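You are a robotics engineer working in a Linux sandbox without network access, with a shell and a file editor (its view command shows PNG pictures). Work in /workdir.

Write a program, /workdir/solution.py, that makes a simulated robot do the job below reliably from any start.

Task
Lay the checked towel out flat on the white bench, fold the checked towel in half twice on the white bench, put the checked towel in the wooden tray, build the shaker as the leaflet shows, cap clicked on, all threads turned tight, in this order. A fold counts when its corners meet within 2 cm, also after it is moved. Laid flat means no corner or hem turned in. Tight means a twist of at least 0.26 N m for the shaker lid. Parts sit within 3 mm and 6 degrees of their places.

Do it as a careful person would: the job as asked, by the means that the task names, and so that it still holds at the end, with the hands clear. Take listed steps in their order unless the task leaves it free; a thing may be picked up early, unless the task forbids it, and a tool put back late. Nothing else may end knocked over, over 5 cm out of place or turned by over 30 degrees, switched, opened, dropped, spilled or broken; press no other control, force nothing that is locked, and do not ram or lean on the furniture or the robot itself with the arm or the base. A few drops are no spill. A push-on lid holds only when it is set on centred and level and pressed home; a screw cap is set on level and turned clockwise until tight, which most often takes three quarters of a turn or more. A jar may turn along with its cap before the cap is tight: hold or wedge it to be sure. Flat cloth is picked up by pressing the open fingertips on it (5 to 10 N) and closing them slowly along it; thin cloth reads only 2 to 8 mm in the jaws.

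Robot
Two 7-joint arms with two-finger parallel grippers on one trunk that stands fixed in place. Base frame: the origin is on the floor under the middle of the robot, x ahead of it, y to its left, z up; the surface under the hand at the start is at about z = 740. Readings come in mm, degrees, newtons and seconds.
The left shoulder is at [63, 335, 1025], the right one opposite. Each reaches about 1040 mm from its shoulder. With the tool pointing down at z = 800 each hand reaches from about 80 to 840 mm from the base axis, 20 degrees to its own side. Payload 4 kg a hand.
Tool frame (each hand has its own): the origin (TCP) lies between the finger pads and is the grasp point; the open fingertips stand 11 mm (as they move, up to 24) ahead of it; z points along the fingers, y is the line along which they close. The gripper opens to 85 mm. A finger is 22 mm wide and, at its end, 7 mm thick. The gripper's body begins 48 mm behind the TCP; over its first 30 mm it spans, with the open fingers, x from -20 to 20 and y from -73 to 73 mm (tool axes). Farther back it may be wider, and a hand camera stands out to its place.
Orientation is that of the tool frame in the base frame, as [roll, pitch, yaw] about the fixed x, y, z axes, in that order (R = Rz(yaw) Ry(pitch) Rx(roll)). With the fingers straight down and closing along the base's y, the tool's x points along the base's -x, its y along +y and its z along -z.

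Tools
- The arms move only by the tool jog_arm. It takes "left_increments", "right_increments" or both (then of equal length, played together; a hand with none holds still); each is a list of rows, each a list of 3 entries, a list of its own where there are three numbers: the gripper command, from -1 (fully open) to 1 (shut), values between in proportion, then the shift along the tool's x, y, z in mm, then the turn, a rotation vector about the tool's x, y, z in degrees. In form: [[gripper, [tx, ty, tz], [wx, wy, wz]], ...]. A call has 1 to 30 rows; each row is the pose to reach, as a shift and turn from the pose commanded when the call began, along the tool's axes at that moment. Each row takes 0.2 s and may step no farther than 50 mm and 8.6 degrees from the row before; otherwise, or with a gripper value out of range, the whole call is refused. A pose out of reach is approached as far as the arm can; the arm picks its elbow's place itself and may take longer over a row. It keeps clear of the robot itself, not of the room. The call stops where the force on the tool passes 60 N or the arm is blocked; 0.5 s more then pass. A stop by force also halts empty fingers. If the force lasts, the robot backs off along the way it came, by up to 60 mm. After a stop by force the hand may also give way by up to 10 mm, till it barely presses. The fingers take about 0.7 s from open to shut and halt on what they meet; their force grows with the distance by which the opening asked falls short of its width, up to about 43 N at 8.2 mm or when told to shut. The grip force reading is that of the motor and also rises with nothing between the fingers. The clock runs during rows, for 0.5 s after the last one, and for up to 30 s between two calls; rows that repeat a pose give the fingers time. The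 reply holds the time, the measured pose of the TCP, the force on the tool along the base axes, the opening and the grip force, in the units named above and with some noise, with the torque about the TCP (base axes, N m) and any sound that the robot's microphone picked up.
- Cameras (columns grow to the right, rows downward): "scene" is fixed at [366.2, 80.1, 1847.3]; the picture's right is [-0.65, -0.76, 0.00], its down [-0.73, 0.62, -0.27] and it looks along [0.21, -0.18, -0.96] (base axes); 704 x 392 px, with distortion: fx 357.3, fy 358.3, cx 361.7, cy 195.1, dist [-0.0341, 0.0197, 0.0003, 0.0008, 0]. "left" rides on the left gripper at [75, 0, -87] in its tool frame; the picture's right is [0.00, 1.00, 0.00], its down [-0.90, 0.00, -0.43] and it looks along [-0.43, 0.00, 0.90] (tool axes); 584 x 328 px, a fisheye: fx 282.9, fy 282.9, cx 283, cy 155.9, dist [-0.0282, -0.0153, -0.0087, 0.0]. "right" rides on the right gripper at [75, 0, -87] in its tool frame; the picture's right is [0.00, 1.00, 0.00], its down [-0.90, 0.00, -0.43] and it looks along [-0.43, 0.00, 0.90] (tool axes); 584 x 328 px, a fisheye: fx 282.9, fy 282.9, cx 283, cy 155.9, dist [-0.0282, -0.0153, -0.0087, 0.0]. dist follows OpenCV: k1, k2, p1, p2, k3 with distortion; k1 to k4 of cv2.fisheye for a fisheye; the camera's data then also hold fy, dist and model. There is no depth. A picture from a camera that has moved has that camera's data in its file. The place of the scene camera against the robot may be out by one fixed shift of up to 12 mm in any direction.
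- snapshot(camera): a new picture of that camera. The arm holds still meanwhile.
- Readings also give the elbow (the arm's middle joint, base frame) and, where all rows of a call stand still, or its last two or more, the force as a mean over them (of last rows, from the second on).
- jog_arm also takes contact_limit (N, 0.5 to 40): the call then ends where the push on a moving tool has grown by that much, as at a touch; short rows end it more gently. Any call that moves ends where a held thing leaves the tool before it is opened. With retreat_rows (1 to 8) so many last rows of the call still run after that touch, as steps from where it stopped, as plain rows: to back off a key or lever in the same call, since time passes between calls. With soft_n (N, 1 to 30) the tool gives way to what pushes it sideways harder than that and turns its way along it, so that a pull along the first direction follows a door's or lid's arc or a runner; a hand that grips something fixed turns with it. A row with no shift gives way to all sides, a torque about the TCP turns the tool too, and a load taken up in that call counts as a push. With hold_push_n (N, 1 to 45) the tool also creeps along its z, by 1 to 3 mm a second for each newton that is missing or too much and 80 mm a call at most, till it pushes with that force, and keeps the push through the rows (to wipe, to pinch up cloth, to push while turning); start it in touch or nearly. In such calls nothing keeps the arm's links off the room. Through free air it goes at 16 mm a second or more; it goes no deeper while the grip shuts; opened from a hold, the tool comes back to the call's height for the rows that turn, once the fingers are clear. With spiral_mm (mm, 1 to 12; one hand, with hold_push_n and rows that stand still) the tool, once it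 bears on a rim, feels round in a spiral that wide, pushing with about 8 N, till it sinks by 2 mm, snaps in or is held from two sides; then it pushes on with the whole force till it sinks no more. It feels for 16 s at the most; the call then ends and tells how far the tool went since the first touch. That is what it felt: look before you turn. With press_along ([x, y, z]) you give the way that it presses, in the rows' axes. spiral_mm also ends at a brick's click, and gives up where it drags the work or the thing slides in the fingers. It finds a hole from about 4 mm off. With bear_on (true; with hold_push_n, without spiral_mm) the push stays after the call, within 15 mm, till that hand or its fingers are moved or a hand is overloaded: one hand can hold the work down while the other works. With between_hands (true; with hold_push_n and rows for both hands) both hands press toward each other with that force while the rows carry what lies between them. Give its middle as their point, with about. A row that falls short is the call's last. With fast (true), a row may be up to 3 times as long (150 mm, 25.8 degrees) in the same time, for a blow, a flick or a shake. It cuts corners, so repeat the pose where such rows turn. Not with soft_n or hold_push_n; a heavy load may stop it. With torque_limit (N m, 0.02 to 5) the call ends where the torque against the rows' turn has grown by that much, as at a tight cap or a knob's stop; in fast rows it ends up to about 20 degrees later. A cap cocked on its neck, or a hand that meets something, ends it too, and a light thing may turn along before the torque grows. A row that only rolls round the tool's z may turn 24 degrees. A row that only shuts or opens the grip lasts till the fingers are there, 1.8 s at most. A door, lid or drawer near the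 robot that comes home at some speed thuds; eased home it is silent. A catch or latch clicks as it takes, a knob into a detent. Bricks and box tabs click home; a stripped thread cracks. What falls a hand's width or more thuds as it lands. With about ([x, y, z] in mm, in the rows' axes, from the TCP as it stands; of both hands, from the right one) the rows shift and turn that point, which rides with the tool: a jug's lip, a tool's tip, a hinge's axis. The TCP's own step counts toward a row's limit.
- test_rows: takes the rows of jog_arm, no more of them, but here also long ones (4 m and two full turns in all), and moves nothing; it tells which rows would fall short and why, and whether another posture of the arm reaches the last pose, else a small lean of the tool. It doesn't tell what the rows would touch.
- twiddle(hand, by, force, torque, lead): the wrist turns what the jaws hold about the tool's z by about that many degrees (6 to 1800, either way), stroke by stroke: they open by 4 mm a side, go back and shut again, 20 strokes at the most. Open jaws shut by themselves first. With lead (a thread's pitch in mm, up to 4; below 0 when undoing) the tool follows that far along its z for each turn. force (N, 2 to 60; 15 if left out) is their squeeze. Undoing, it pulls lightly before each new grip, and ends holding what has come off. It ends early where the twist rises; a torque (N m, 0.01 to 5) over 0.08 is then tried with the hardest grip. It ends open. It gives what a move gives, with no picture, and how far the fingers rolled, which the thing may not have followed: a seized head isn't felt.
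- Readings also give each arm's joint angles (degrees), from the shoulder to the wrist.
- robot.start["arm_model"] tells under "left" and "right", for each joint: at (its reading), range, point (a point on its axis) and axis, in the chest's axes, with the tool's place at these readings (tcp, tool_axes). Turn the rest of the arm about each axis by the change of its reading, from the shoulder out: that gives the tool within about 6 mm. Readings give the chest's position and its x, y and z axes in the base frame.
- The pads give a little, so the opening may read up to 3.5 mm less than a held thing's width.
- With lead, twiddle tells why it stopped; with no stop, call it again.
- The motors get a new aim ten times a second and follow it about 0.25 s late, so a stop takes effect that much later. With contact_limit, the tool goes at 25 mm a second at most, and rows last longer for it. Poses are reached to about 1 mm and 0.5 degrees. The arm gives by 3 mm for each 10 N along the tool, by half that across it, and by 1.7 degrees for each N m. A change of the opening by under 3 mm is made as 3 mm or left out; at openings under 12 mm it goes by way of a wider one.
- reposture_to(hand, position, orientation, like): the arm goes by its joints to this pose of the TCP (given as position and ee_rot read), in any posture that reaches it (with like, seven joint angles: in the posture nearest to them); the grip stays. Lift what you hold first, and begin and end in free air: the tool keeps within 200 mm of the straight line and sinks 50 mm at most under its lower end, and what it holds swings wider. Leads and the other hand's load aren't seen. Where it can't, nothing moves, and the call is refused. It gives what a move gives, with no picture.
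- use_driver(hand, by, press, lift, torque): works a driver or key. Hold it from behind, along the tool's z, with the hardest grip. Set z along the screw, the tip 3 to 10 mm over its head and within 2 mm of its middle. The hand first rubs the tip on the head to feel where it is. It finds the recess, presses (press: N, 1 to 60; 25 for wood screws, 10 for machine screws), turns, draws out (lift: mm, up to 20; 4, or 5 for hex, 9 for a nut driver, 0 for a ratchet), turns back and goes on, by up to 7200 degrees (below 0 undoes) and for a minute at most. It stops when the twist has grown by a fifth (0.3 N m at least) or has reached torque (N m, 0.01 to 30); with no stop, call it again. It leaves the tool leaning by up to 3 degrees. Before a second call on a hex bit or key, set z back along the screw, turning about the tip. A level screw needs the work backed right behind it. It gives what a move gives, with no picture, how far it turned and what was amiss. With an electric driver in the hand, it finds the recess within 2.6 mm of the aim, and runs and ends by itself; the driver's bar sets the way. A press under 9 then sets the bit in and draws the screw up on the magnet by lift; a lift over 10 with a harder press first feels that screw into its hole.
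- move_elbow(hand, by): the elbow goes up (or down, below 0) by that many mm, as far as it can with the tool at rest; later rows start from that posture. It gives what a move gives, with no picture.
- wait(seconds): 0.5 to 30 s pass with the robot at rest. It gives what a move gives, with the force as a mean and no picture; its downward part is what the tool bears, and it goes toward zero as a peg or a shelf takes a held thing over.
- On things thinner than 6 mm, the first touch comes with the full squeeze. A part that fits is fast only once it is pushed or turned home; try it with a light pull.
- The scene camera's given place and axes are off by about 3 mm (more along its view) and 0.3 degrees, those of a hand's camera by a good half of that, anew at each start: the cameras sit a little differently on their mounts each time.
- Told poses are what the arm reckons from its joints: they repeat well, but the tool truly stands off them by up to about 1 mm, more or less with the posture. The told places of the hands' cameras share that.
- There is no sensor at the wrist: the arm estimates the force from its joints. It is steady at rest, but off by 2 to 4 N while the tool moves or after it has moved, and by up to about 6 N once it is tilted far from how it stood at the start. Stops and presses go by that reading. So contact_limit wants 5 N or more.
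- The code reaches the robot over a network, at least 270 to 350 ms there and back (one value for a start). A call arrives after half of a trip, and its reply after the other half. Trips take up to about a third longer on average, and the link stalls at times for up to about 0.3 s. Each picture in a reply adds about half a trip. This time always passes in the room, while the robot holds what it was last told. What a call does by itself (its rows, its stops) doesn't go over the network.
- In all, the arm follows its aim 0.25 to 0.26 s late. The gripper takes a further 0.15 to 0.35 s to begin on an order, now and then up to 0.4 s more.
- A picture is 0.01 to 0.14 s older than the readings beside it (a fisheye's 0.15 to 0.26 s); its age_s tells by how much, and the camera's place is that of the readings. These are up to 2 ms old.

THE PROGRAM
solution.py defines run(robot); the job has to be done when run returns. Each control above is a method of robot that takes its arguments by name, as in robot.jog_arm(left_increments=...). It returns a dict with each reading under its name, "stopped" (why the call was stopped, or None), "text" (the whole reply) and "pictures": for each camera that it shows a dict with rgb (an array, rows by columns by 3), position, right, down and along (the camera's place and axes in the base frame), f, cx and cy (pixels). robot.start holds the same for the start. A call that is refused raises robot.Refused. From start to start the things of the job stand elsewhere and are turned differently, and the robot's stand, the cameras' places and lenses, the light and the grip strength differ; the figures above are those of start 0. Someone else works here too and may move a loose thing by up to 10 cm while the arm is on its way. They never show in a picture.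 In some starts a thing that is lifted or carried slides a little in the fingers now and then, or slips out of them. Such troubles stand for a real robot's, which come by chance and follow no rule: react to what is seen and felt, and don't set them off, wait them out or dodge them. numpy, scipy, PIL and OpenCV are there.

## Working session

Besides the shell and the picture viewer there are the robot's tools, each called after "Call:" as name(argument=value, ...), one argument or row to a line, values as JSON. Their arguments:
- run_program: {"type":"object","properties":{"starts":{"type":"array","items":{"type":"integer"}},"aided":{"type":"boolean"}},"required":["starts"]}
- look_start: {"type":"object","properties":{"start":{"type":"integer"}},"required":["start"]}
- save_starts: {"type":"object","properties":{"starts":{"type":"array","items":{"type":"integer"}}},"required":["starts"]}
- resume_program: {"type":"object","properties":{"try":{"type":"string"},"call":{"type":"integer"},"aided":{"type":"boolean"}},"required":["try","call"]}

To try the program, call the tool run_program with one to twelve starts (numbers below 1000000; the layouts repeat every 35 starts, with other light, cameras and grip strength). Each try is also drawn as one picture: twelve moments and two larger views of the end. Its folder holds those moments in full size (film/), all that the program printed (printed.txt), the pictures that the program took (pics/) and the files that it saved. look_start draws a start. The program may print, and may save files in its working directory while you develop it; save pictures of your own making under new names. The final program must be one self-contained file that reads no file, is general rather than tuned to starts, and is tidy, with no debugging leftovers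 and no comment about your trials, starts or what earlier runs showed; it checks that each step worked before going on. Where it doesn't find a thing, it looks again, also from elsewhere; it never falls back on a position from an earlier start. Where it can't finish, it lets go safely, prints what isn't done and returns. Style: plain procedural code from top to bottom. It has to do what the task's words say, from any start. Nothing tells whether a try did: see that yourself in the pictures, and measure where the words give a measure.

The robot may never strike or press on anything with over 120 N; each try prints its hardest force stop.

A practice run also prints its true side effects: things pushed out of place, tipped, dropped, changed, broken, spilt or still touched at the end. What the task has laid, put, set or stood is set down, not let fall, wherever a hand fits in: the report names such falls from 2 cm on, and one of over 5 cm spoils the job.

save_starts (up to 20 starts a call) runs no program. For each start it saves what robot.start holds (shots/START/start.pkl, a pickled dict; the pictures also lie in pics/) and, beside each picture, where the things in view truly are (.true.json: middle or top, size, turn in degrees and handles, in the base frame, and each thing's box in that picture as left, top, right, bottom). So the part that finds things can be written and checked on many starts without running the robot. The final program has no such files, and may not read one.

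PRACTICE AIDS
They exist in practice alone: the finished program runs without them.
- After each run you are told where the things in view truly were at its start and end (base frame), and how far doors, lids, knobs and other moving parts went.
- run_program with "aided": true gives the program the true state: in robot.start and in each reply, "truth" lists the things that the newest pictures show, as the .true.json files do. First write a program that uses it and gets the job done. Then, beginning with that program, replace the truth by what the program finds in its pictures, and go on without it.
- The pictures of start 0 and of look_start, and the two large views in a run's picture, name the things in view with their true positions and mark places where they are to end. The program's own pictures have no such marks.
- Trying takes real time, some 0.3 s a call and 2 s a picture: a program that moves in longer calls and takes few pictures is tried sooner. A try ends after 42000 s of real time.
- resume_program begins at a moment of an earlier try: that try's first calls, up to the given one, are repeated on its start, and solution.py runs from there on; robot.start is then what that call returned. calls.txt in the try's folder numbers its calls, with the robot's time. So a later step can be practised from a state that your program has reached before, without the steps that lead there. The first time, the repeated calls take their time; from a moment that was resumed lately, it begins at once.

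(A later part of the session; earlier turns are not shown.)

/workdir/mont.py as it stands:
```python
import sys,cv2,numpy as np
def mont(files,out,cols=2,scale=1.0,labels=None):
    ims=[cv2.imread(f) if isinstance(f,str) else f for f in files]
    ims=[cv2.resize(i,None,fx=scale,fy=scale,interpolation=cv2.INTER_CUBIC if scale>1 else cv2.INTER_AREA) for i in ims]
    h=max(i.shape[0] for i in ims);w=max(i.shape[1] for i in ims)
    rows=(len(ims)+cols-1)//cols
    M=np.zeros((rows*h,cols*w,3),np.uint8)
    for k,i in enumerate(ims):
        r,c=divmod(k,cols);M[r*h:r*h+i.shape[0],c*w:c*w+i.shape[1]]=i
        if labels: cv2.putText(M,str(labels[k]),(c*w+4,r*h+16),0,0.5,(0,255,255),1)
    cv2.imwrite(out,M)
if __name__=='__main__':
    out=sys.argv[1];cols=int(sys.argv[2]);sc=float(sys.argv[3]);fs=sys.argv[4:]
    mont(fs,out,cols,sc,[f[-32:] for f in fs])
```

View /tmp/m.png

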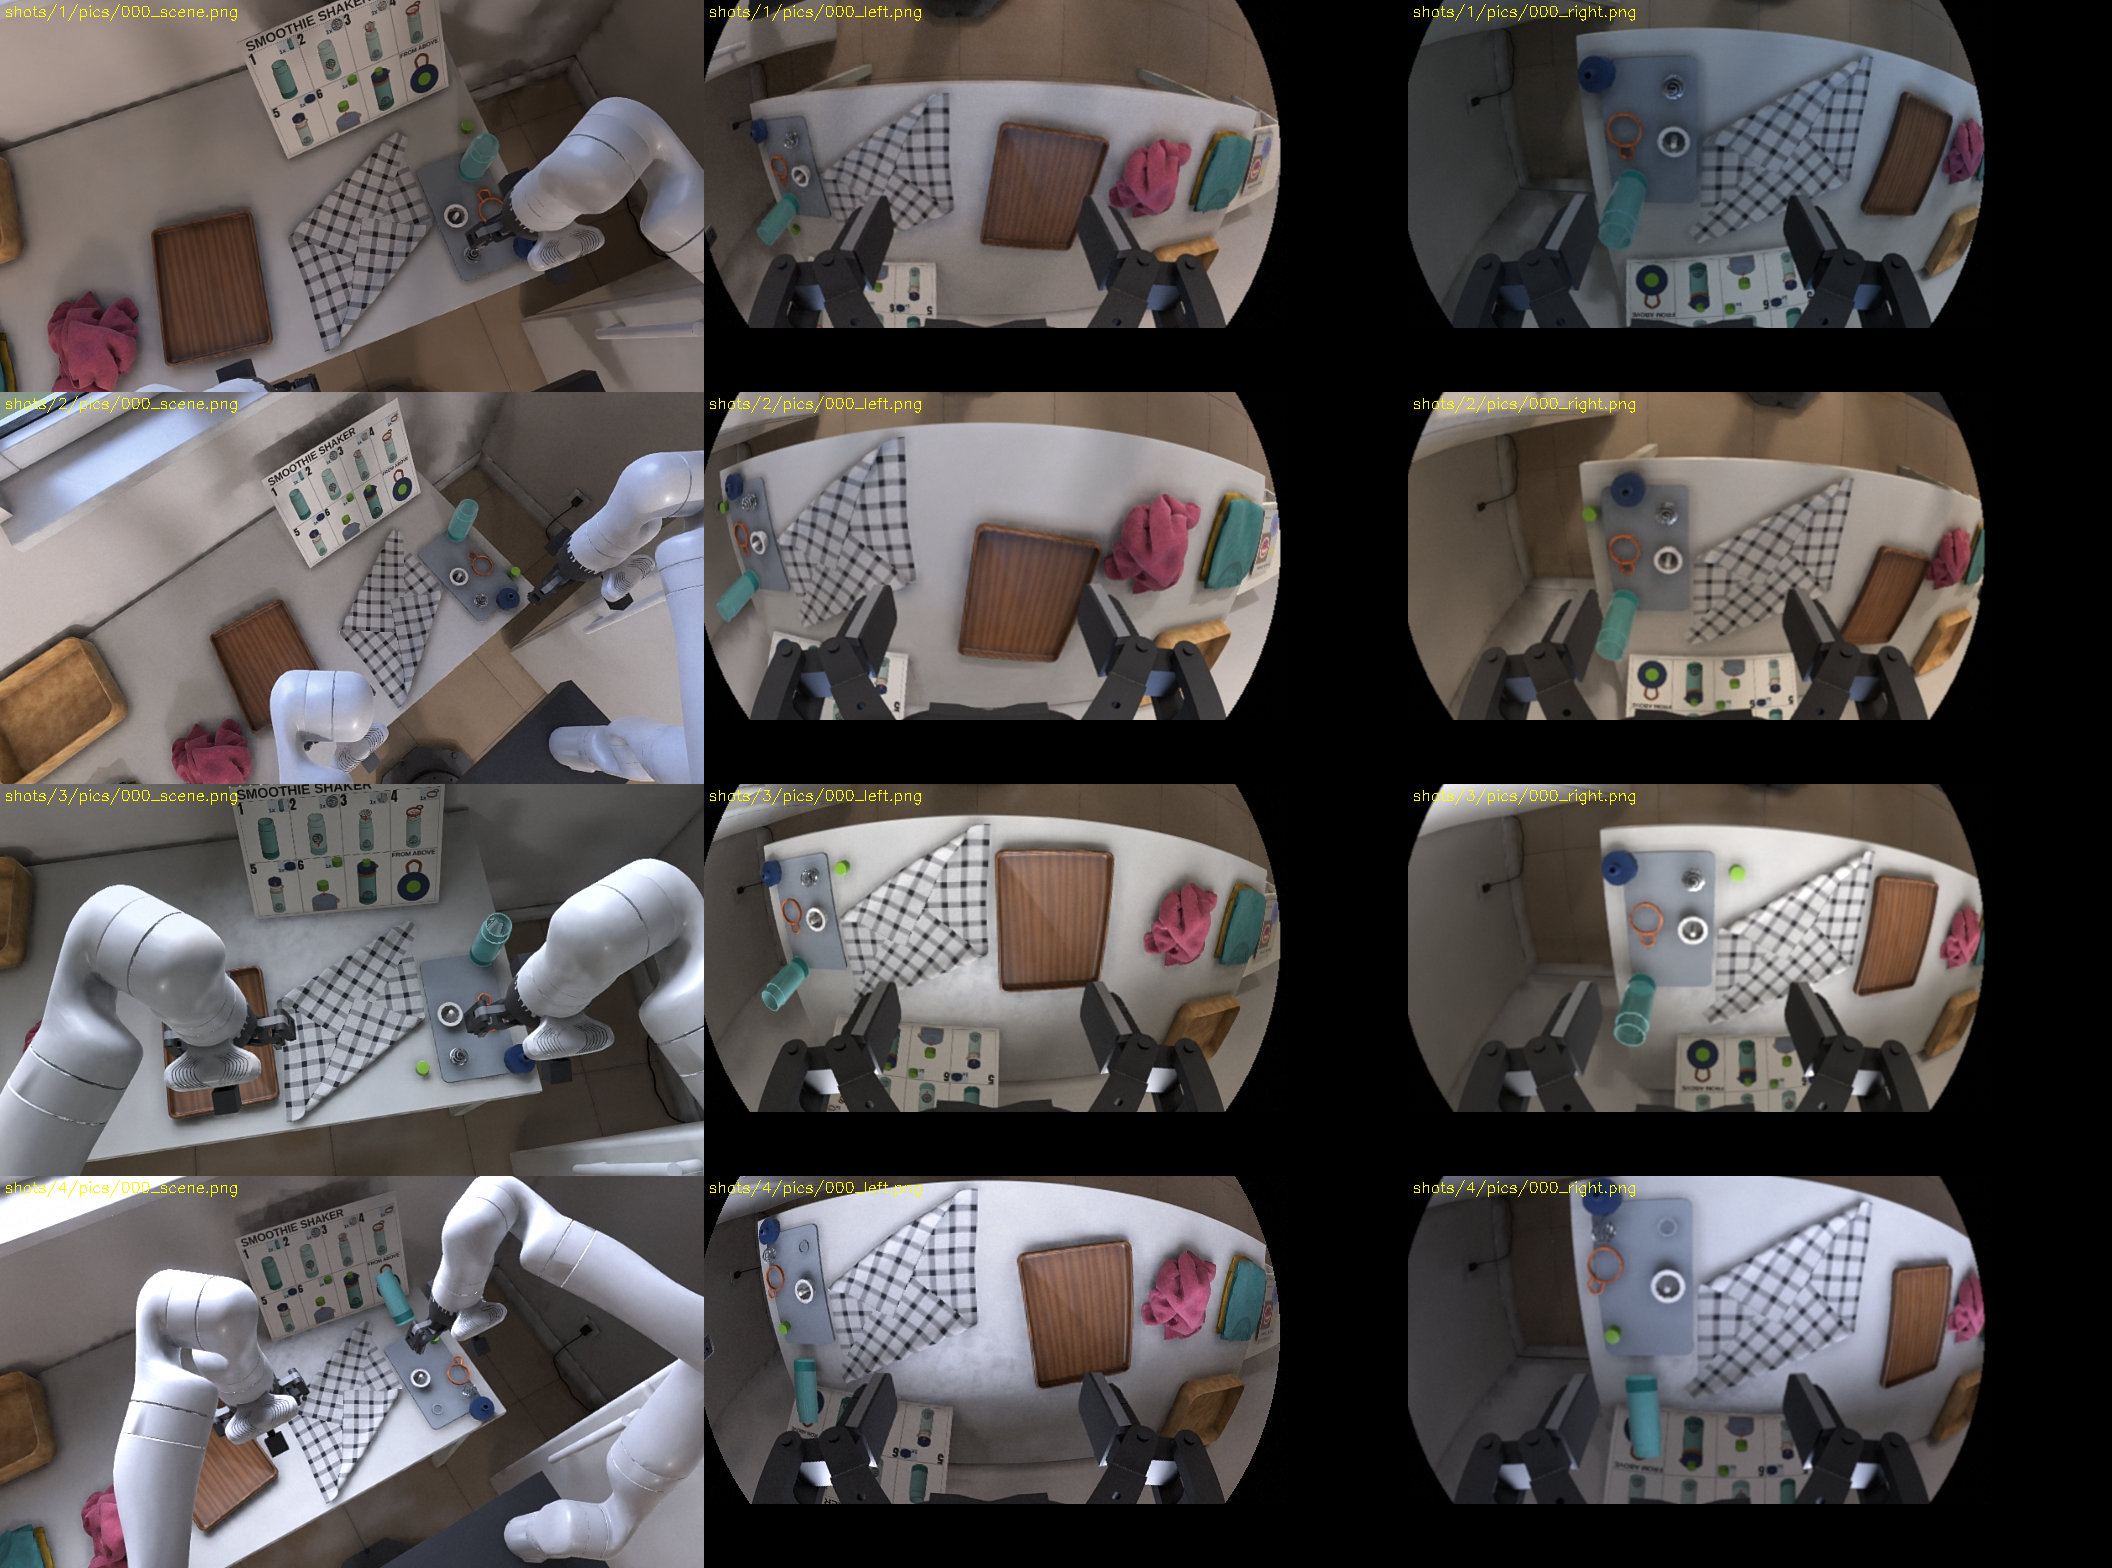

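```bash
cd /workdir; python3 - <<'E'
import json,pickle,numpy as np
np.set_printoptions(linewidth=250,suppress=True)
for s in range(35):
    T={}
    for c in ('left','right','scene'):
        for t in json.load(open(f'shots/{s}/pics/000_{c}.true.json'))['things']: T[t['name']]=t
    b=np.array(T['white bench']['top'][:2]); 
    tw=T['checked towel']
    def f(n):
        if n not in T: return 'none'
        t=T[n];return '%4d %4d %3d y%4d t%3d'%(t['centre'][0]-b[0],t['centre'][1]-b[1],t['centre'][2],t['yaw'],t['tilt'])
    print('%2d'%s,b,T['white bench']['yaw'],'tw',(np.array(tw['own_corners'])[:,:2]-b).ravel().astype(int),tw['lies_open'],'tray',f('wooden tray'),'board',f('grey draining board'))
print()
for s in range(35):
    T={}
    for c in ('left','right','scene'):
        for t in json.load(open(f'shots/{s}/pics/000_{c}.true.json'))['things']: T[t['name']]=t
    b=np.array(T['white bench']['top'][:2]); 
    def f(n):
        if n not in T: return 'none'
        t=T[n];return '%4d %4d %3d y%4d t%3d'%(t['centre'][0]-b[0],t['centre'][1]-b[1],t['centre'][2],t['yaw'],t['tilt'])
    print('%2d'%s,' | '.join(f(n) for n in ['shaker bottle','wire mixing ball','strainer','carry ring','shaker lid','spout cap']), [n for n in T if n not in ['shaker bottle','wire mixing ball','strainer','carry ring','shaker lid','spout cap','checked towel','white bench','linen tray','wooden tray','grey draining board']])
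E
```

```text
 0 [680. 210.] -90.0 tw [-333 -167  -94 -339   43 -508 -192 -313] 0.57 tray -104    5 752 y -75 t  0 board -147 -575 746 y -88 t  0
 1 [730. 210.] -90.0 tw [-333 -167  -94 -339   43 -508 -192 -313] 0.57 tray none board -170 -570 746 y -90 t  0
 2 [730. 110.] -90.0 tw [-333 -167  -94 -339   43 -508 -192 -313] 0.57 tray  -32   28 752 y -99 t  0 board -170 -570 746 y -90 t  0
 3 [730. 210.] -90.0 tw [-333 -167  -94 -339   43 -508 -192 -313] 0.57 tray -148  -44 752 y -87 t  0 board -170 -570 746 y -90 t  0
 4 [680. 210.] -90.0 tw [-333 -167  -94 -339   43 -508 -192 -313] 0.57 tray none board -170 -570 746 y -90 t  0
 5 [730. 160.] -90.0 tw [-333 -167  -94 -339   43 -508 -192 -313] 0.57 tray -182  -19 752 y -89 t  0 board -170 -570 746 y -90 t  0
 6 [680. 210.] -90.0 tw [-333 -167  -94 -339   43 -508 -192 -313] 0.57 tray none board -156 -581 746 y -88 t  0
 7 [680. 210.] -90.0 tw [-333 -167  -94 -339   43 -508 -192 -313] 0.57 tray  -28    2 752 y-116 t  0 board -177 -571 746 y -91 t  0
 8 [730. 210.] -90.0 tw [-333 -167  -94 -339   43 -508 -192 -313] 0.57 tray none board -170 -570 746 y -90 t  0
 9 [630. 110.] -90.0 tw [-333 -167  -94 -339   43 -508 -192 -313] 0.57 tray -147   33 752 y -94 t  0 board -161 -567 746 y -90 t  0
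10 [630. 210.] -90.0 tw [-333 -167  -94 -339   43 -508 -192 -313] 0.57 tray  -70    0 752 y -70 t  0 board -170 -570 746 y -90 t  0
11 [630. 110.] -90.0 tw [-333 -167  -94 -339   43 -508 -192 -313] 0.57 tray  -35  -48 752 y -88 t  0 board -170 -570 746 y -90 t  0
12 [680. 210.] -90.0 tw [-333 -167  -94 -339   43 -508 -192 -313] 0.57 tray  -79  -14 752 y -94 t  0 board -161 -573 746 y -87 t  0
13 [630. 210.] -90.0 tw [-333 -167  -94 -339   43 -508 -192 -313] 0.57 tray -107    6 752 y -93 t  0 board -170 -570 746 y -90 t  0
14 [630. 210.] -90.0 tw [-333 -167  -94 -339   43 -508 -192 -313] 0.57 tray -140   12 752 y -84 t  0 board -170 -570 746 y -90 t  0
15 [730. 160.] -90.0 tw [-333 -167  -94 -339   43 -508 -192 -313] 0.57 tray  -90   25 752 y -77 t  0 board -170 -570 746 y -90 t  0
16 [680. 160.] -90.0 tw [-333 -167  -94 -339   43 -508 -192 -313] 0.57 tray -121  -41 752 y -88 t  0 board -170 -569 746 y -89 t  0
17 [580. 110.] -90.0 tw [-333 -167  -94 -339   43 -508 -192 -313] 0.57 tray -111   21 752 y -78 t  0 board -175 -577 746 y -90 t  0
18 [730. 260.] -90.0 tw [-333 -167  -94 -339   43 -508 -192 -313] 0.57 tray -146   26 752 y -75 t  0 board -168 -582 746 y -90 t  0
19 [680. 160.] -90.0 tw [-333 -167  -94 -339   43 -508 -192 -313] 0.57 tray  -87    0 752 y -98 t  0 board -170 -570 746 y -90 t  0
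20 [580. 160.] -90.0 tw [-333 -167  -94 -339   43 -508 -192 -313] 0.57 tray -115   -7 752 y -93 t  0 board -185 -576 746 y -94 t  0
21 [680. 160.] -90.0 tw [-333 -167  -94 -339   43 -508 -192 -313] 0.57 tray -104  -47 752 y -93 t  0 board -190 -586 746 y -89 t  0
22 [680. 160.] -90.0 tw [-327 -138  -86 -307   54 -474 -184 -282] 0.58 tray none board -170 -570 746 y -90 t  0
23 [680. 110.] -90.0 tw [-333 -167  -94 -339   43 -508 -192 -313] 0.57 tray  -58   23 752 y -85 t  0 board -170 -570 746 y -90 t  0
24 [630. 160.] -90.0 tw [-333 -167  -94 -339   43 -508 -192 -313] 0.57 tray  -82  -32 752 y -99 t  0 board -170 -570 746 y -90 t  0
25 [730. 160.] -90.0 tw [-333 -167  -94 -339   43 -508 -192 -313] 0.57 tray none board -170 -570 746 y -90 t  0
26 [730. 160.] -90.0 tw [-333 -167  -94 -339   43 -508 -192 -313] 0.57 tray none board -168 -567 746 y -90 t  0
27 [730. 260.] -90.0 tw [-333 -167  -94 -339   43 -508 -192 -313] 0.57 tray  -89   28 752 y -82 t  0 board -175 -574 746 y -88 t  0
28 [680. 160.] -90.0 tw [-333 -167  -94 -339   43 -508 -192 -313] 0.57 tray none board -157 -578 746 y -93 t  0
29 [730. 260.] -90.0 tw [-333 -167  -94 -339   43 -508 -192 -313] 0.57 tray none board -170 -570 746 y -90 t  0
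30 [580. 210.] -90.0 tw [-333 -167  -94 -339   43 -508 -192 -313] 0.57 tray -162    5 752 y-101 t  0 board -170 -570 746 y -90 t  0
31 [680. 160.] -90.0 tw [-333 -167  -94 -339   43 -508 -192 -313] 0.57 tray none board -170 -570 746 y -90 t  0
32 [730. 260.] -90.0 tw [-333 -167  -94 -339   43 -508 -192 -313] 0.57 tray -151   15 752 y -90 t  0 board -175 -579 746 y -89 t  0
33 [730. 110.] -90.0 tw [-333 -167  -94 -339   43 -508 -192 -313] 0.57 tray -144   18 752 y-101 t  0 board -170 -570 746 y -90 t  0
34 [730. 260.] -90.0 tw [-333 -167  -94 -339   43 -508 -192 -313] 0.57 tray  -67   35 752 y -90 t  0 board -170 -570 746 y -90 t  0

 0  -24 -648 823 y -16 t  0 | -239 -536 768 y -88 t  0 | -149 -533 767 y -88 t  0 | -147 -617 752 y -88 t  0 | -271 -670 764 y-154 t 10 |  -17 -566 758 y 114 t  0 []
 1  -80 -608 823 y -90 t  0 | -260 -528 768 y -90 t  0 | -170 -528 767 y -90 t  0 | -172 -612 752 y -90 t  0 | -284 -652 765 y-126 t 12 |   18 -643 750 y 161 t  0 []
 2  -62 -626 823 y-124 t  0 | -260 -528 768 y -90 t  0 | -170 -528 767 y -90 t  0 | -172 -612 752 y -90 t  0 | -303 -593 767 y-173 t  0 | -258 -672 750 y-161 t  0 []
 3  -41 -631 823 y 116 t  0 | -260 -528 768 y -90 t  0 | -170 -528 767 y -90 t  0 | -172 -612 752 y -90 t  0 | -282 -654 765 y  37 t 12 | -269 -453 750 y -18 t  0 []
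 4   59 -580 806 y -86 t 57 | -259 -624 767 y -33 t 66 | -170 -528 767 y -90 t  0 | -192 -637 752 y-120 t  0 | -316 -628 764 y  78 t 11 |  -83 -628 758 y 103 t  0 []
 5  -80 -608 823 y -90 t  0 | -329 -536 759 y -83 t  0 | -170 -528 767 y -90 t  0 | -172 -612 752 y -90 t  0 | -268 -612 767 y -90 t  0 |   53 -595 750 y 170 t  0 []
 6  -27 -646 823 y  28 t  0 | -236 -461 759 y  13 t  0 | -157 -539 767 y -88 t  0 | -156 -623 752 y -88 t  0 | -263 -678 763 y  53 t 17 |  -72 -537 758 y -88 t  0 []
 7  -62 -599 823 y-174 t  0 | -294 -542 767 y-121 t  0 | -177 -529 767 y -91 t  0 | -179 -613 752 y -91 t  0 | -276 -612 767 y -91 t  0 |  -92 -530 758 y -91 t  0 []
 8   43 -634 769 y -79 t 90 | -231 -544 767 y -71 t  0 |   38 -550 759 y  55 t  0 | -172 -612 752 y -90 t  0 | -313 -655 763 y-110 t  9 |  -93 -594 758 y -10 t  0 []
 9  -29 -617 823 y  33 t  0 | -251 -525 768 y -90 t  0 | -161 -525 767 y -90 t  0 | -162 -609 752 y -90 t  0 | -259 -609 767 y -90 t  0 |  -76 -525 758 y -90 t  0 ['shaker leaflet']
10  -61 -609 823 y 139 t  0 | -260 -528 768 y -90 t  0 | -170 -528 767 y -90 t  0 | -172 -612 752 y -90 t  0 | -308 -657 763 y-115 t  9 |   17 -566 750 y 178 t  0 ['shaker leaflet']
11  -80 -561 823 y -75 t  0 | -292 -563 767 y  34 t  0 | -170 -528 767 y -90 t  0 | -172 -612 752 y -90 t  0 | -287 -655 764 y 120 t 11 |   33 -600 750 y  34 t  0 []
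12   12 -578 815 y-129 t  0 | -250 -577 767 y 108 t  0 | -163 -531 767 y -87 t  0 | -113 -621 752 y 131 t  0 | -258 -654 767 y -91 t  0 | -334 -585 750 y 140 t  0 []
13   77 -647 769 y  82 t 90 | -260 -528 768 y -90 t  0 |    1 -575 759 y  91 t  0 | -172 -612 752 y -90 t  0 | -268 -612 767 y -90 t  0 | -334 -683 750 y-153 t  0 []
14   51 -663 815 y 141 t  0 | -260 -528 768 y -90 t  0 | -170 -528 767 y -90 t  0 |   63 -570 744 y  85 t  0 | -321 -589 764 y  -1 t 11 | -267 -676 750 y  48 t  0 []
15  -80 -608 823 y -90 t  0 |   26 -571 759 y -92 t  0 | -170 -528 767 y -90 t  0 | -172 -612 752 y -90 t  0 | -286 -659 764 y -94 t 11 |  -85 -528 758 y -90 t  0 []
16  -45 -629 823 y-106 t  0 | -261 -528 768 y -89 t  0 | -171 -527 767 y -89 t  0 | -171 -611 752 y -89 t  0 | -313 -653 763 y -11 t  9 |  -23 -566 754 y  91 t 21 []
17  -85 -615 823 y -90 t  0 | -265 -534 768 y -90 t  0 |   16 -612 759 y -90 t  0 | -176 -619 752 y -90 t  0 | -273 -618 767 y -90 t  0 |   48 -534 750 y-145 t  0 []
18   18 -597 815 y -87 t  0 | -262 -429 759 y 126 t  0 | -168 -540 767 y -90 t  0 | -139 -638 752 y -31 t  0 | -280 -670 764 y 130 t 13 |  -83 -540 758 y -90 t  0 []
19  -80 -608 823 y -90 t  0 | -289 -447 759 y -95 t  0 | -181 -590 767 y  33 t  0 |   27 -587 744 y -93 t  0 | -268 -612 767 y -90 t  0 |  -85 -528 758 y -90 t  0 []
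20   57 -613 815 y 126 t  0 | -221 -563 767 y -75 t 95 | -182 -535 767 y -94 t  0 | -190 -618 752 y -94 t  0 | -335 -652 763 y 131 t  9 | -312 -554 758 y  14 t  0 ['shaker leaflet']
21   16 -605 815 y-160 t  0 | -226 -635 767 y 165 t  0 | -191 -544 767 y -89 t  0 | -299 -631 752 y  -3 t  0 |  -89 -618 767 y -96 t  0 | -162 -678 754 y-173 t 21 []
22  -80 -608 823 y -90 t  0 | -260 -528 768 y -90 t  0 |   25 -567 759 y  55 t  0 | -172 -612 752 y -90 t  0 | -291 -611 767 y-157 t  0 | -206 -543 758 y-126 t  0 []
23  -47 -628 823 y -33 t  0 | -260 -528 768 y -90 t  0 | -170 -528 767 y -90 t  0 | -151 -644 752 y-139 t  0 | -264 -640 767 y-168 t  0 | -332 -541 750 y-140 t  0 []
24  -80 -608 823 y -90 t  0 | -260 -528 768 y -90 t  0 |   17 -548 759 y 102 t  0 | -163 -614 752 y 167 t  0 | -255 -617 767 y-180 t  0 |   50 -627 750 y -64 t  0 []
25  -69 -559 823 y -93 t  0 | -256 -556 767 y  52 t  0 | -170 -528 767 y -90 t  0 | -172 -612 752 y -90 t  0 | -295 -653 764 y -42 t 10 |   37 -589 750 y 146 t  0 []
26  -83 -551 823 y -14 t  0 | -258 -525 768 y -90 t  0 | -168 -525 767 y -90 t  0 | -172 -645 752 y-104 t  0 | -308 -599 766 y -97 t 16 |   19 -554 750 y-164 t  0 []
27  -84 -609 823 y -88 t  0 | -266 -535 768 y -88 t  0 | -176 -532 767 y -88 t  0 | -175 -616 752 y -88 t  0 | -326 -608 764 y  65 t 11 |   98 -618 750 y -16 t  0 []
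28  -38 -651 823 y-156 t  0 | -244 -531 768 y -93 t  0 | -155 -536 767 y -93 t  0 | -146 -631 752 y-151 t  0 | -257 -614 767 y -93 t  0 |  -45 -562 758 y-159 t  0 []
29   59 -568 798 y  90 t 65 | -302 -540 767 y 150 t  0 | -170 -528 767 y -90 t  0 | -172 -612 752 y -90 t  0 | -265 -658 766 y  96 t 14 |   81 -622 750 y -10 t  0 []
30  -81 -628 823 y -95 t  0 | -259 -443 759 y-136 t  0 |    4 -530 759 y-178 t  0 | -165 -643 752 y-176 t  0 | -268 -612 767 y -90 t  0 | -186 -547 758 y  34 t  0 ['shaker leaflet']
31  -41 -615 823 y 165 t  0 | -260 -528 768 y -90 t  0 | -170 -528 767 y -90 t  0 | -172 -612 752 y -90 t  0 | -285 -661 764 y-113 t 11 | -183 -676 750 y  53 t  0 []
32  -84 -615 823 y -89 t  0 |   34 -571 759 y-144 t  0 | -176 -537 767 y -89 t  0 | -205 -635 752 y-179 t  0 | -311 -649 764 y 117 t 11 | -236 -545 758 y  -5 t  0 []
33   61 -546 800 y  98 t 63 | -260 -528 768 y -90 t  0 | -170 -528 767 y -90 t  0 | -126 -614 752 y  -3 t  0 | -275 -658 766 y  99 t 14 |   14 -644 750 y -38 t  0 []
34  -53 -591 823 y 180 t  0 | -260 -528 768 y -90 t  0 | -170 -528 767 y -90 t  0 | -197 -654 751 y-104 t 16 | -308 -625 765 y -90 t 13 |   -4 -652 750 y -20 t  0 []
```

```bash
cd /workdir; cat > lib0.py <<'E'
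import numpy as np,cv2,json,pickle
def project(p,X):
    X=np.asarray(X,float);d=X-np.asarray(p['position'])
    x=d@np.asarray(p['right']);y=d@np.asarray(p['down']);z=d@np.asarray(p['along'])
    k=p['dist']
    if p['model']=='fisheye':
        r=np.hypot(x,y)+1e-9;t=np.arctan2(r,z);td=t*(1+k[0]*t**2+k[1]*t**4+k[2]*t**6+k[3]*t**8)
        td=np.where(t>1.35,9,td)
        u=td*x/r;v=td*y/r
    else:
        a=x/z;b=y/z;r2=a*a+b*b;s=1+k[0]*r2+k[1]*r2**2+k[4]*r2**3
        u=a*s+2*k[2]*a*b+k[3]*(r2+2*a*a);v=b*s+k[2]*(r2+2*b*b)+2*k[3]*a*b
    return np.stack([p['cx']+p['f']*u,p['cy']+p['fy']*v],-1)
def ortho(p,x0,x1,y0,y1,z,s=1.0):
    xs=np.arange(x1,x0,-s);ys=np.arange(y1,y0,-s)
    X,Y=np.meshgrid(xs,ys,indexing='ij')
    uv=project(p,np.stack([X,Y,np.full_like(X,z)],-1)).astype(np.float32)
    return cv2.remap(p['rgb'],uv[...,0],uv[...,1],cv2.INTER_CUBIC)
def loadpic(f):
    p=json.load(open(f[:-4]+'.json'));p['rgb']=cv2.imread(f)[...,::-1].copy()
    for k in('position','right','down','along'):p[k]=np.array(p[k])
    return p
def truth(s):
    T={}
    for c in ('left','right','scene'):
        for t in json.load(open(f'/workdir/shots/{s}/pics/000_{c}.true.json'))['things']: T[t['name']]=t
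    return T
E
python3 - <<'E'
from lib0 import *
from mont import mont
ims=[]
L=[4,8,13,29,33,12,14,20,21,34,16,26]
for s in L:
    p=loadpic(f'shots/{s}/pics/000_right.png');b=truth(s)['white bench']['top']
    ims.append(ortho(p,b[0]-360,b[0]+200,b[1]-740,b[1]-400,750,0.9)[...,::-1])
mont(ims,'/tmp/m.png',4,1,L)
E
```

```text
(no output)
```

View /tmp/m.png

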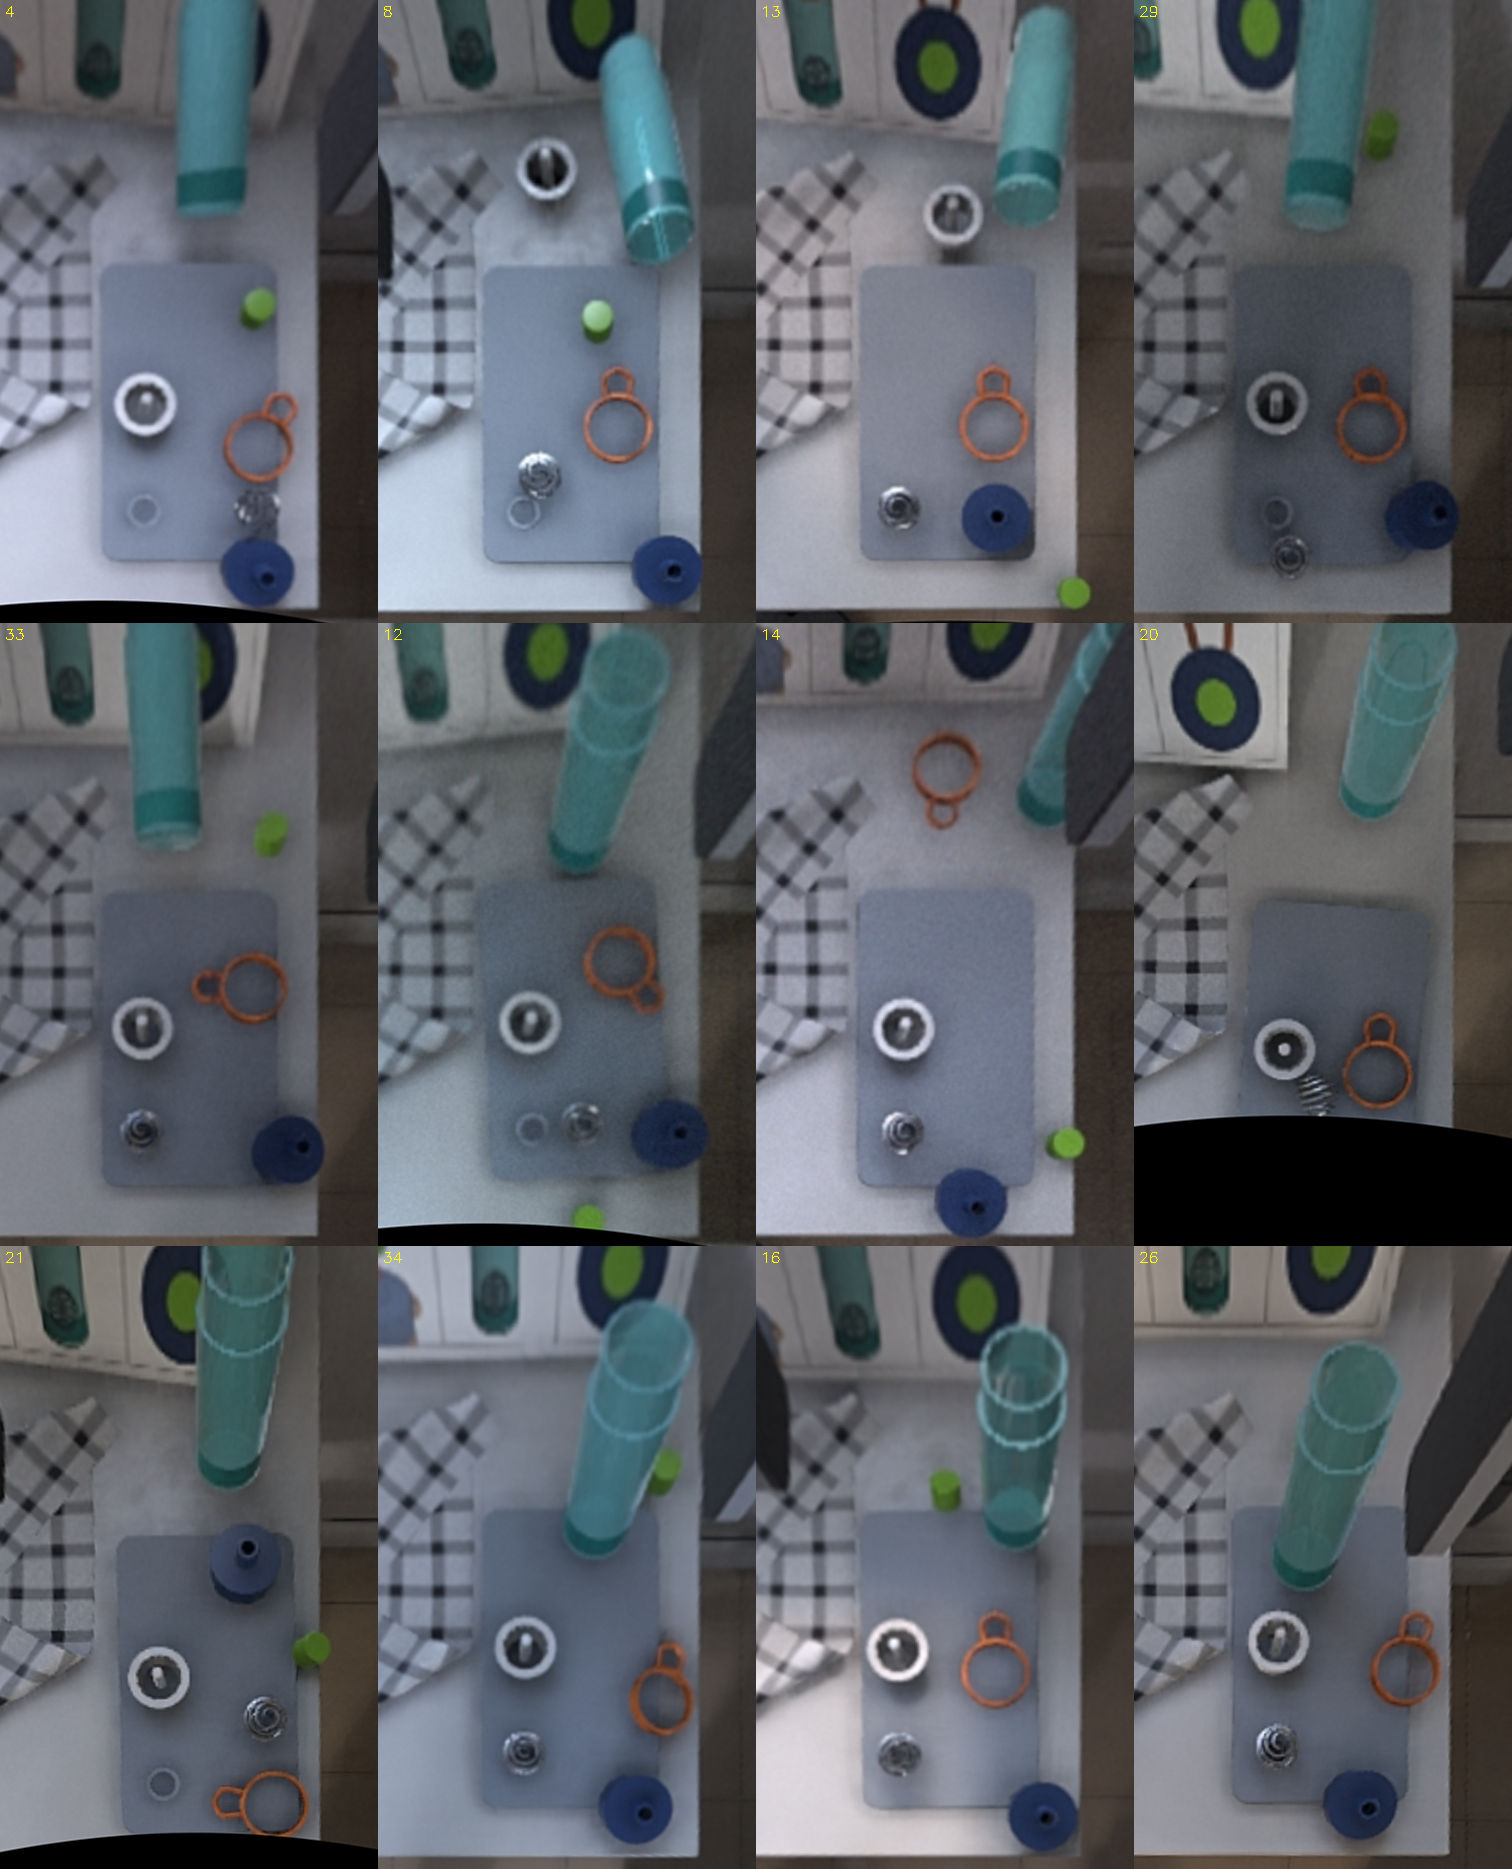

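```bash
cd /workdir; cat > base.py <<'E'
import math
import numpy as np
import cv2
from scipy.spatial.transform import Rotation as Rot

S = {}
DOWN = np.diag([-1.0, 1.0, -1.0])


def rotz(deg):
    return Rot.from_euler("z", deg, degrees=True).as_matrix()


def rotv(v):
    return Rot.from_rotvec(np.asarray(v, float), degrees=True).as_matrix()


def note(reply):
    S["last"] = reply
    return reply


def pos(hand):
    return np.array(S["last"][hand + "_position"], float)


def rot(hand):
    return Rot.from_euler("xyz", S["last"][hand + "_ee_rot"], degrees=True).as_matrix()


def gap(hand):
    return S["last"][hand + "_finger_gap"]


def force(hand):
    return np.array(S["last"][hand + "_force"], float)


def grip_for(mm):
    return float(np.clip(1 - 2 * mm / 85.0, -1, 1))


def rows_for(hand, path, grip):
    p0, r0 = pos(hand), rot(hand)
    return [[grip, [float(v) for v in r0.T @ (p - p0)], [float(v) for v in Rot.from_matrix(r0.T @ r).as_rotvec(degrees=True)]] for p, r in path]


def move(hand, p=None, r=None, grip=None, step=45, **kw):
    p0, r0 = pos(hand), rot(hand)
    p = p0 if p is None else np.array(p, float)
    r = r0 if r is None else r
    if grip is not None:
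        S[hand] = grip
    w = Rot.from_matrix(r @ r0.T).as_rotvec(degrees=True)
    n = max(1, math.ceil(np.linalg.norm(p - p0) / step), math.ceil(np.linalg.norm(w) / 8))
    path = [(p0 + (p - p0) * k / n, rotv(w * k / n) @ r0) for k in range(1, n + 1)]
    for i in range(0, n, 30):
        note(S["robot"].jog_arm(**{hand + "_increments": rows_for(hand, path[i:i + 30], S[hand])}, **kw))
        if S["last"]["stopped"]:
            break
    return S["last"]


def snap(cam):
    return note(S["robot"].snapshot(camera=cam))["pictures"][cam]


def init(robot):
    S.update(robot=robot, last=robot.start, left=-1.0, right=-1.0)
E
cat > t1.py <<'E'
def run(robot):
    init(robot)
    r=move('left',[400,300,1100]); print(r['text'], list(r['pictures']))
    T={t['name']:t for t in robot.start['truth']} if isinstance(robot.start['truth'],list) else robot.start['truth']
    print(T)
    for y in (-120,-220,-320):
        r=move('right',[720,y,900],rotv([0,-25,0])@DOWN); print(r['text'])
        snap('right')
    r=move('right',[600,-400,1000],DOWN)
    for p in ([500,-320,830],[590,-320,830],[590,-402,830],[490,-430,830],[650,-398,960]):
        r=move('right',[p[0],p[1],pos('right')[2] if p[2]<900 else p[2]]) if p[2]<900 else move('right',[*pos('right')[:2],p[2]])
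        r=move('right',p); print(r['text'])
        snap('right')
    move('right',[500,-320,960])
    move('right',[480,-360,830],rotv([0,-35,0])@DOWN)
    snap('right')
    snap('scene')
E
cat base.py t1.py > solution.py
```

```text
(no output)
```

Call:
run_program(
  starts=[1],
  aided=true,
)

```text
start 1: the program crashed; ended at 6 s after 3 calls; force stops 0; side effects: none; picture: runs/003_start1/film.png
truly, at the start (base frame, mm): checked towel middle [604.0, -120.0, 743.0], its own corners [[397.0, 43.0, 744.0], [636.0, -129.0, 743.0], [773.0, -298.0, 741.0], [538.0, -103.0, 742.0]], 57% lying open; white bench top [730.0, 210.0, 740.0], turned -90.0 degrees; linen tray top [607.0, 223.0, 746.0], turned -98.0 degrees; shaker bottle middle [650.0, -398.0, 823.0], turned -90.0 degrees; wire mixing ball middle [470.0, -318.0, 768.0], turned -90.0 degrees; strainer middle [560.0, -318.0, 767.0], turned -90.0 degrees; carry ring middle [558.0, -402.0, 752.0], turned -90.0 degrees; shaker lid middle [446.0, -442.0, 765.0], turned -126.0 degrees; spout cap middle [748.0, -433.0, 750.0], turned 161.0 degrees; grey draining board middle [560.0, -360.0, 746.0], turned -90.0 degrees
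truly, at the end (base frame, mm): checked towel middle [604.0, -120.0, 743.0], its own corners [[397.0, 43.0, 744.0], [636.0, -129.0, 743.0], [773.0, -298.0, 741.0], [538.0, -103.0, 742.0]], 57% lying open; white bench top [730.0, 210.0, 740.0], turned -90.0 degrees; linen tray top [607.0, 223.0, 746.0], turned -98.0 degrees; shaker bottle middle [650.0, -398.0, 823.0], turned -90.0 degrees; wire mixing ball middle [470.0, -318.0, 768.0], turned -90.0 degrees; strainer middle [560.0, -318.0, 767.0], turned -90.0 degrees; carry ring middle [558.0, -402.0, 752.0], turned -90.0 degrees; shaker lid middle [446.0, -442.0, 765.0], turned -126.0 degrees; spout cap middle [748.0, -433.0, 750.0], turned 161.0 degrees; shaker leaflet middle [938.0, -220.0, 873.0], turned -84.0 degrees; grey draining board middle [560.0, -360.0, 746.0], turned -90.0 degrees; wooden tray middle [607.0, 223.0, 752.0], turned -98.0 degrees; pink t-shirt middle [571.0, 483.0, 773.0], its own corners (two of the hem, then the upper outer ends) [[566.0, 485.0, 768.0], [570.0, 457.0, 741.0], [589.0, 532.0, 741.0], [615.0, 384.0, 741.0]], the middle of its top edge [643.0, 473.0, 742.0], 18% lying open
], 'yaw': -98.0}, 'shaker bottle': {'name': 'shaker bottle', 'centre': [650.0, -398.0, 823.0], 'size': [58.0, 58.0, 150.0], 'yaw': -90.0, 'tilt': 0, 'foot_top_z': [748.0, 898.0]}, 'wire mixing ball': {'name': 'wire mixing ball', 'centre': [470.0, -318.0, 768.0], 'size': [38.0, 38.0, 38.0], 'yaw': -90.0, 'tilt': 0, 'foot_top_z': [749.0, 787.0]}, 'strainer': {'name': 'strainer', 'centre': [560.0, -318.0, 767.0], 'size': [52.0, 49.0, 39.0], 'yaw': -90.0, 'tilt': 0, 'foot_top_z': [748.0, 787.0]}, 'carry ring': {'name': 'carry ring', 'centre': [558.0, -402.0, 752.0], 'size': [60.0, 87.0, 8.0], 'yaw': -90.0, 'tilt':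 0, 'foot_top_z': [748.0, 756.0]}, 'shaker lid': {'name': 'shaker lid', 'centre': [446.0, -442.0, 765.0], 'size': [60.0, 60.0, 38.0], 'yaw': -126.0, 'tilt': 12, 'foot_top_z': [739.0, 791.0]}, 'spout cap': {'name': 'spout cap', 'centre': [748.0, -433.0, 750.0], 'size': [27.0, 27.0, 20.0], 'yaw': 161.0, 'tilt': 0, 'foot_top_z': [740.0, 760.0]}, 'grey draining board': {'name': 'grey draining board', 'centre': [560.0, -360.0, 746.0], 'size': [160.0, 270.0, 13.0], 'yaw': -90.0, 'tilt': 0, 'foot_top_z': [740.0, 753.0]}}
t: 5.3
left_position: [399.7, 300.2, 1100.2]
left_ee_rot: [-180.0, 0.0, 179.9]
left_force: [0.2, -0.3, 0.0]
left_moment: [-0.08, 0.04, 0.14]
left_finger_gap: 85.0
left_finger_force: 0.0
left_joint angles: [9.0, 3.8, 4.6, 92.6, -0.3, 83.6, 175.6]
left_elbow: [89.0, 331.1, 1444.9]
right_position: [719.9, -121.1, 899.8]
right_ee_rot: [-179.9, 24.8, -179.8]
right_force: [-2.9, -1.5, 2.4]
right_moment: [0.17, -0.27, 0.16]
right_finger_gap: 85.0
right_finger_force: 0.1
right_joint angles: [0.9, 51.1, -42.4, 72.9, 56.1, 52.5, 124.6]
right_elbow: [385.1, -332.0, 1291.9]
right joints allow a turn about the tool's z of: [360.0, -50.0]
chest position: [0.2, -0.1, 1024.8]
chest axes: [[1.0, 0.0, 0.0], [0.0, 1.0, 0.0], [0.0, 0.0, 1.0]]
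Traceback (most recent call last):
  File "solution.py", line 76, in run
    r=move('right',[720,y,900],rotv([0,-25,0])@DOWN); print(r['text'])
  File "solution.py", line 49, in move
    p0, r0 = pos(hand), rot(hand)
             ~~~^^^^^^
  File "solution.py", line 24, in pos
    return np.array(S["last"][hand + "_position"], float)
                    ~~~~~~~~~^^^^^^^^^^^^^^^^^^^^
KeyError: 'right_position'
```

```bash
cd /workdir; sed -i 's/    return note(S\["robot"\].snapshot(camera=cam))\["pictures"\]\[cam\]/    return S["robot"].snapshot(camera=cam)["pictures"][cam]/' base.py; sed -i 's/    print(T)//; s/; print(r\[.text.\])$//' t1.py; cat base.py t1.py > solution.py; ls runs/003_start1 runs/003_start1/*/; cat runs/003_start1/calls.txt | cut -c1-200; head -c 900 runs/003_start1/printed.txt
```

```text
runs/003_start1:
calls.txt
film
film.png
pics
printed.txt
solution.py

runs/003_start1/film/:
00_0s.png
01_0s.png
02_0s.png
03_5s.png
04_5s.png
05_5s.png
06_5s.png
07_5s.png
08_5s.png
09_6s.png
10_6s.png
11_6s.png

runs/003_start1/pics/:
000_left.json
000_left.png
000_right.json
000_right.png
000_scene.json
000_scene.png
004_right.json
004_right.png
1 1.8 s jog_arm
2 5.3 s jog_arm
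3 5.7 s snapshot
t: 1.8
left_position: [399.7, 300.7, 1099.7]
left_ee_rot: [-179.9, -0.1, 179.9]
left_force: [-0.5, -0.8, 1.1]
left_moment: [0.18, -0.13, 0.14]
left_finger_gap: 85.0
left_finger_force: 0.1
left_joint angles: [8.9, 3.8, 4.7, 92.7, -0.4, 83.6, 175.9]
left_elbow: [89.0, 331.1, 1444.9]
right_position: [459.1, -291.3, 1103.2]
right_ee_rot: [180.0, 0.2, -180.0]
right_force: [-0.5, -0.1, -0.2]
right_moment: [0.08, -0.08, -0.08]
right_finger_gap: 85.0
right_finger_force: 0.1
right_joint angles: [-38.8, 23.4, -67.1, 81.0, 21.5, 89.3, 153.2]
right_elbow: [180.0, -437.9, 1413.0]
left joints allow a turn about the tool's z of: [0.0, -350.0]
chest position: [0.2, -0.1, 1024.8]
chest axes: [[1.0, 0.0, 0.0], [0.0, 1.0, 0.0], [0.0, 0.0, 1.0]] []
{'checked towel': {'name': 'checked towel', 'centre': [604.0, -120.0, 743.0], 'corners': [[793.0, -273.0, 755.0], [650.0, 38.0, 748.0], [397.0, 43.0, 744.0], [56
```

Call:
run_program(
  starts=[1],
  aided=true,
)

```text
start 1: the program ran to its end; ended at 35 s after 27 calls; force stops 0; side effects: fridge freezer door is still touched; picture: runs/004_start1/film.png
truly, at the start (base frame, mm): checked towel middle [604.0, -120.0, 743.0], its own corners [[397.0, 43.0, 744.0], [636.0, -129.0, 743.0], [773.0, -298.0, 741.0], [538.0, -103.0, 742.0]], 57% lying open; white bench top [730.0, 210.0, 740.0], turned -90.0 degrees; linen tray top [607.0, 223.0, 746.0], turned -98.0 degrees; shaker bottle middle [650.0, -398.0, 823.0], turned -90.0 degrees; wire mixing ball middle [470.0, -318.0, 768.0], turned -90.0 degrees; strainer middle [560.0, -318.0, 767.0], turned -90.0 degrees; carry ring middle [558.0, -402.0, 752.0], turned -90.0 degrees; shaker lid middle [446.0, -442.0, 765.0], turned -126.0 degrees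; spout cap middle [748.0, -433.0, 750.0], turned 161.0 degrees; grey draining board middle [560.0, -360.0, 746.0], turned -90.0 degrees
truly, at the end (base frame, mm): checked towel middle [604.0, -120.0, 743.0], its own corners [[397.0, 43.0, 744.0], [636.0, -129.0, 743.0], [773.0, -298.0, 741.0], [538.0, -103.0, 742.0]], 57% lying open; white bench top [730.0, 210.0, 740.0], turned -90.0 degrees; linen tray top [607.0, 223.0, 746.0], turned -98.0 degrees; shaker bottle middle [650.0, -398.0, 823.0], turned -90.0 degrees; wire mixing ball middle [470.0, -318.0, 768.0], turned -90.0 degrees; strainer middle [560.0, -318.0, 767.0], turned -90.0 degrees; carry ring middle [558.0, -402.0, 752.0], turned -90.0 degrees; shaker lid middle [446.0, -442.0, 765.0], turned -126.0 degrees; spout cap middle [748.0, -433.0, 750.0], turned 161.0 degrees; grey draining board middle [560.0, -360.0, 746.0], turned -90.0 degrees; shaker leaflet middle [938.0, -220.0, 873.0], turned -84.0 degrees; pink t-shirt middle [571.0, 483.0, 773.0], its own corners (two of the hem, then the upper outer ends) [[566.0, 485.0, 768.0], [570.0, 457.0, 741.0], [589.0, 532.0, 741.0], [615.0, 384.0, 741.0]], the middle of its top edge [643.0, 473.0, 742.0], 18% lying open; wooden tray middle [607.0, 223.0, 752.0], turned -98.0 degrees
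t: 1.8
left_position: [399.7, 300.7, 1099.7]
left_ee_rot: [-179.9, -0.1, 179.9]
left_force: [-0.5, -0.8, 1.1]
left_moment: [0.18, -0.13, 0.14]
left_finger_gap: 85.0
left_finger_force: 0.1
left_joint angles: [8.9, 3.8, 4.7, 92.7, -0.4, 83.6, 175.9]
left_elbow: [89.0, 331.1, 1444.9]
right_position: [459.1, -291.3, 1103.2]
right_ee_rot: [180.0, 0.2, -180.0]
right_force: [-0.5, -0.1, -0.2]
right_moment: [0.08, -0.08, -0.08]
right_finger_gap: 85.0
right_finger_force: 0.1
right_joint angles: [-38.8, 23.4, -67.1, 81.0, 21.5, 89.3, 153.2]
right_elbow: [180.0, -437.9, 1413.0]
left joints allow a turn about the tool's z of: [0.0, -350.0]
chest position: [0.2, -0.1, 1024.8]
chest axes: [[1.0, 0.0, 0.0], [0.0, 1.0, 0.0], [0.0, 0.0, 1.0]] []
```

```bash
cd /workdir; ls runs/004_start1/pics/*.png; python3 mont.py /tmp/m.png 2 1.5 $(ls runs/004_start1/pics/*_right.png | sed -n 2,4p) $(ls runs/004_start1/pics/*scene.png | tail -1); python3 mont.py /tmp/m2.png 2 1.5 $(ls runs/004_start1/pics/*_right.png | sed -n 5,10p)
```

```text
runs/004_start1/pics/000_left.png
runs/004_start1/pics/000_right.png
runs/004_start1/pics/000_scene.png
runs/004_start1/pics/004_right.png
runs/004_start1/pics/006_right.png
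runs/004_start1/pics/008_right.png
runs/004_start1/pics/013_right.png
runs/004_start1/pics/017_right.png
runs/004_start1/pics/021_right.png
runs/004_start1/pics/024_right.png
runs/004_start1/pics/028_right.png
runs/004_start1/pics/032_right.png
runs/004_start1/pics/033_scene.png
```

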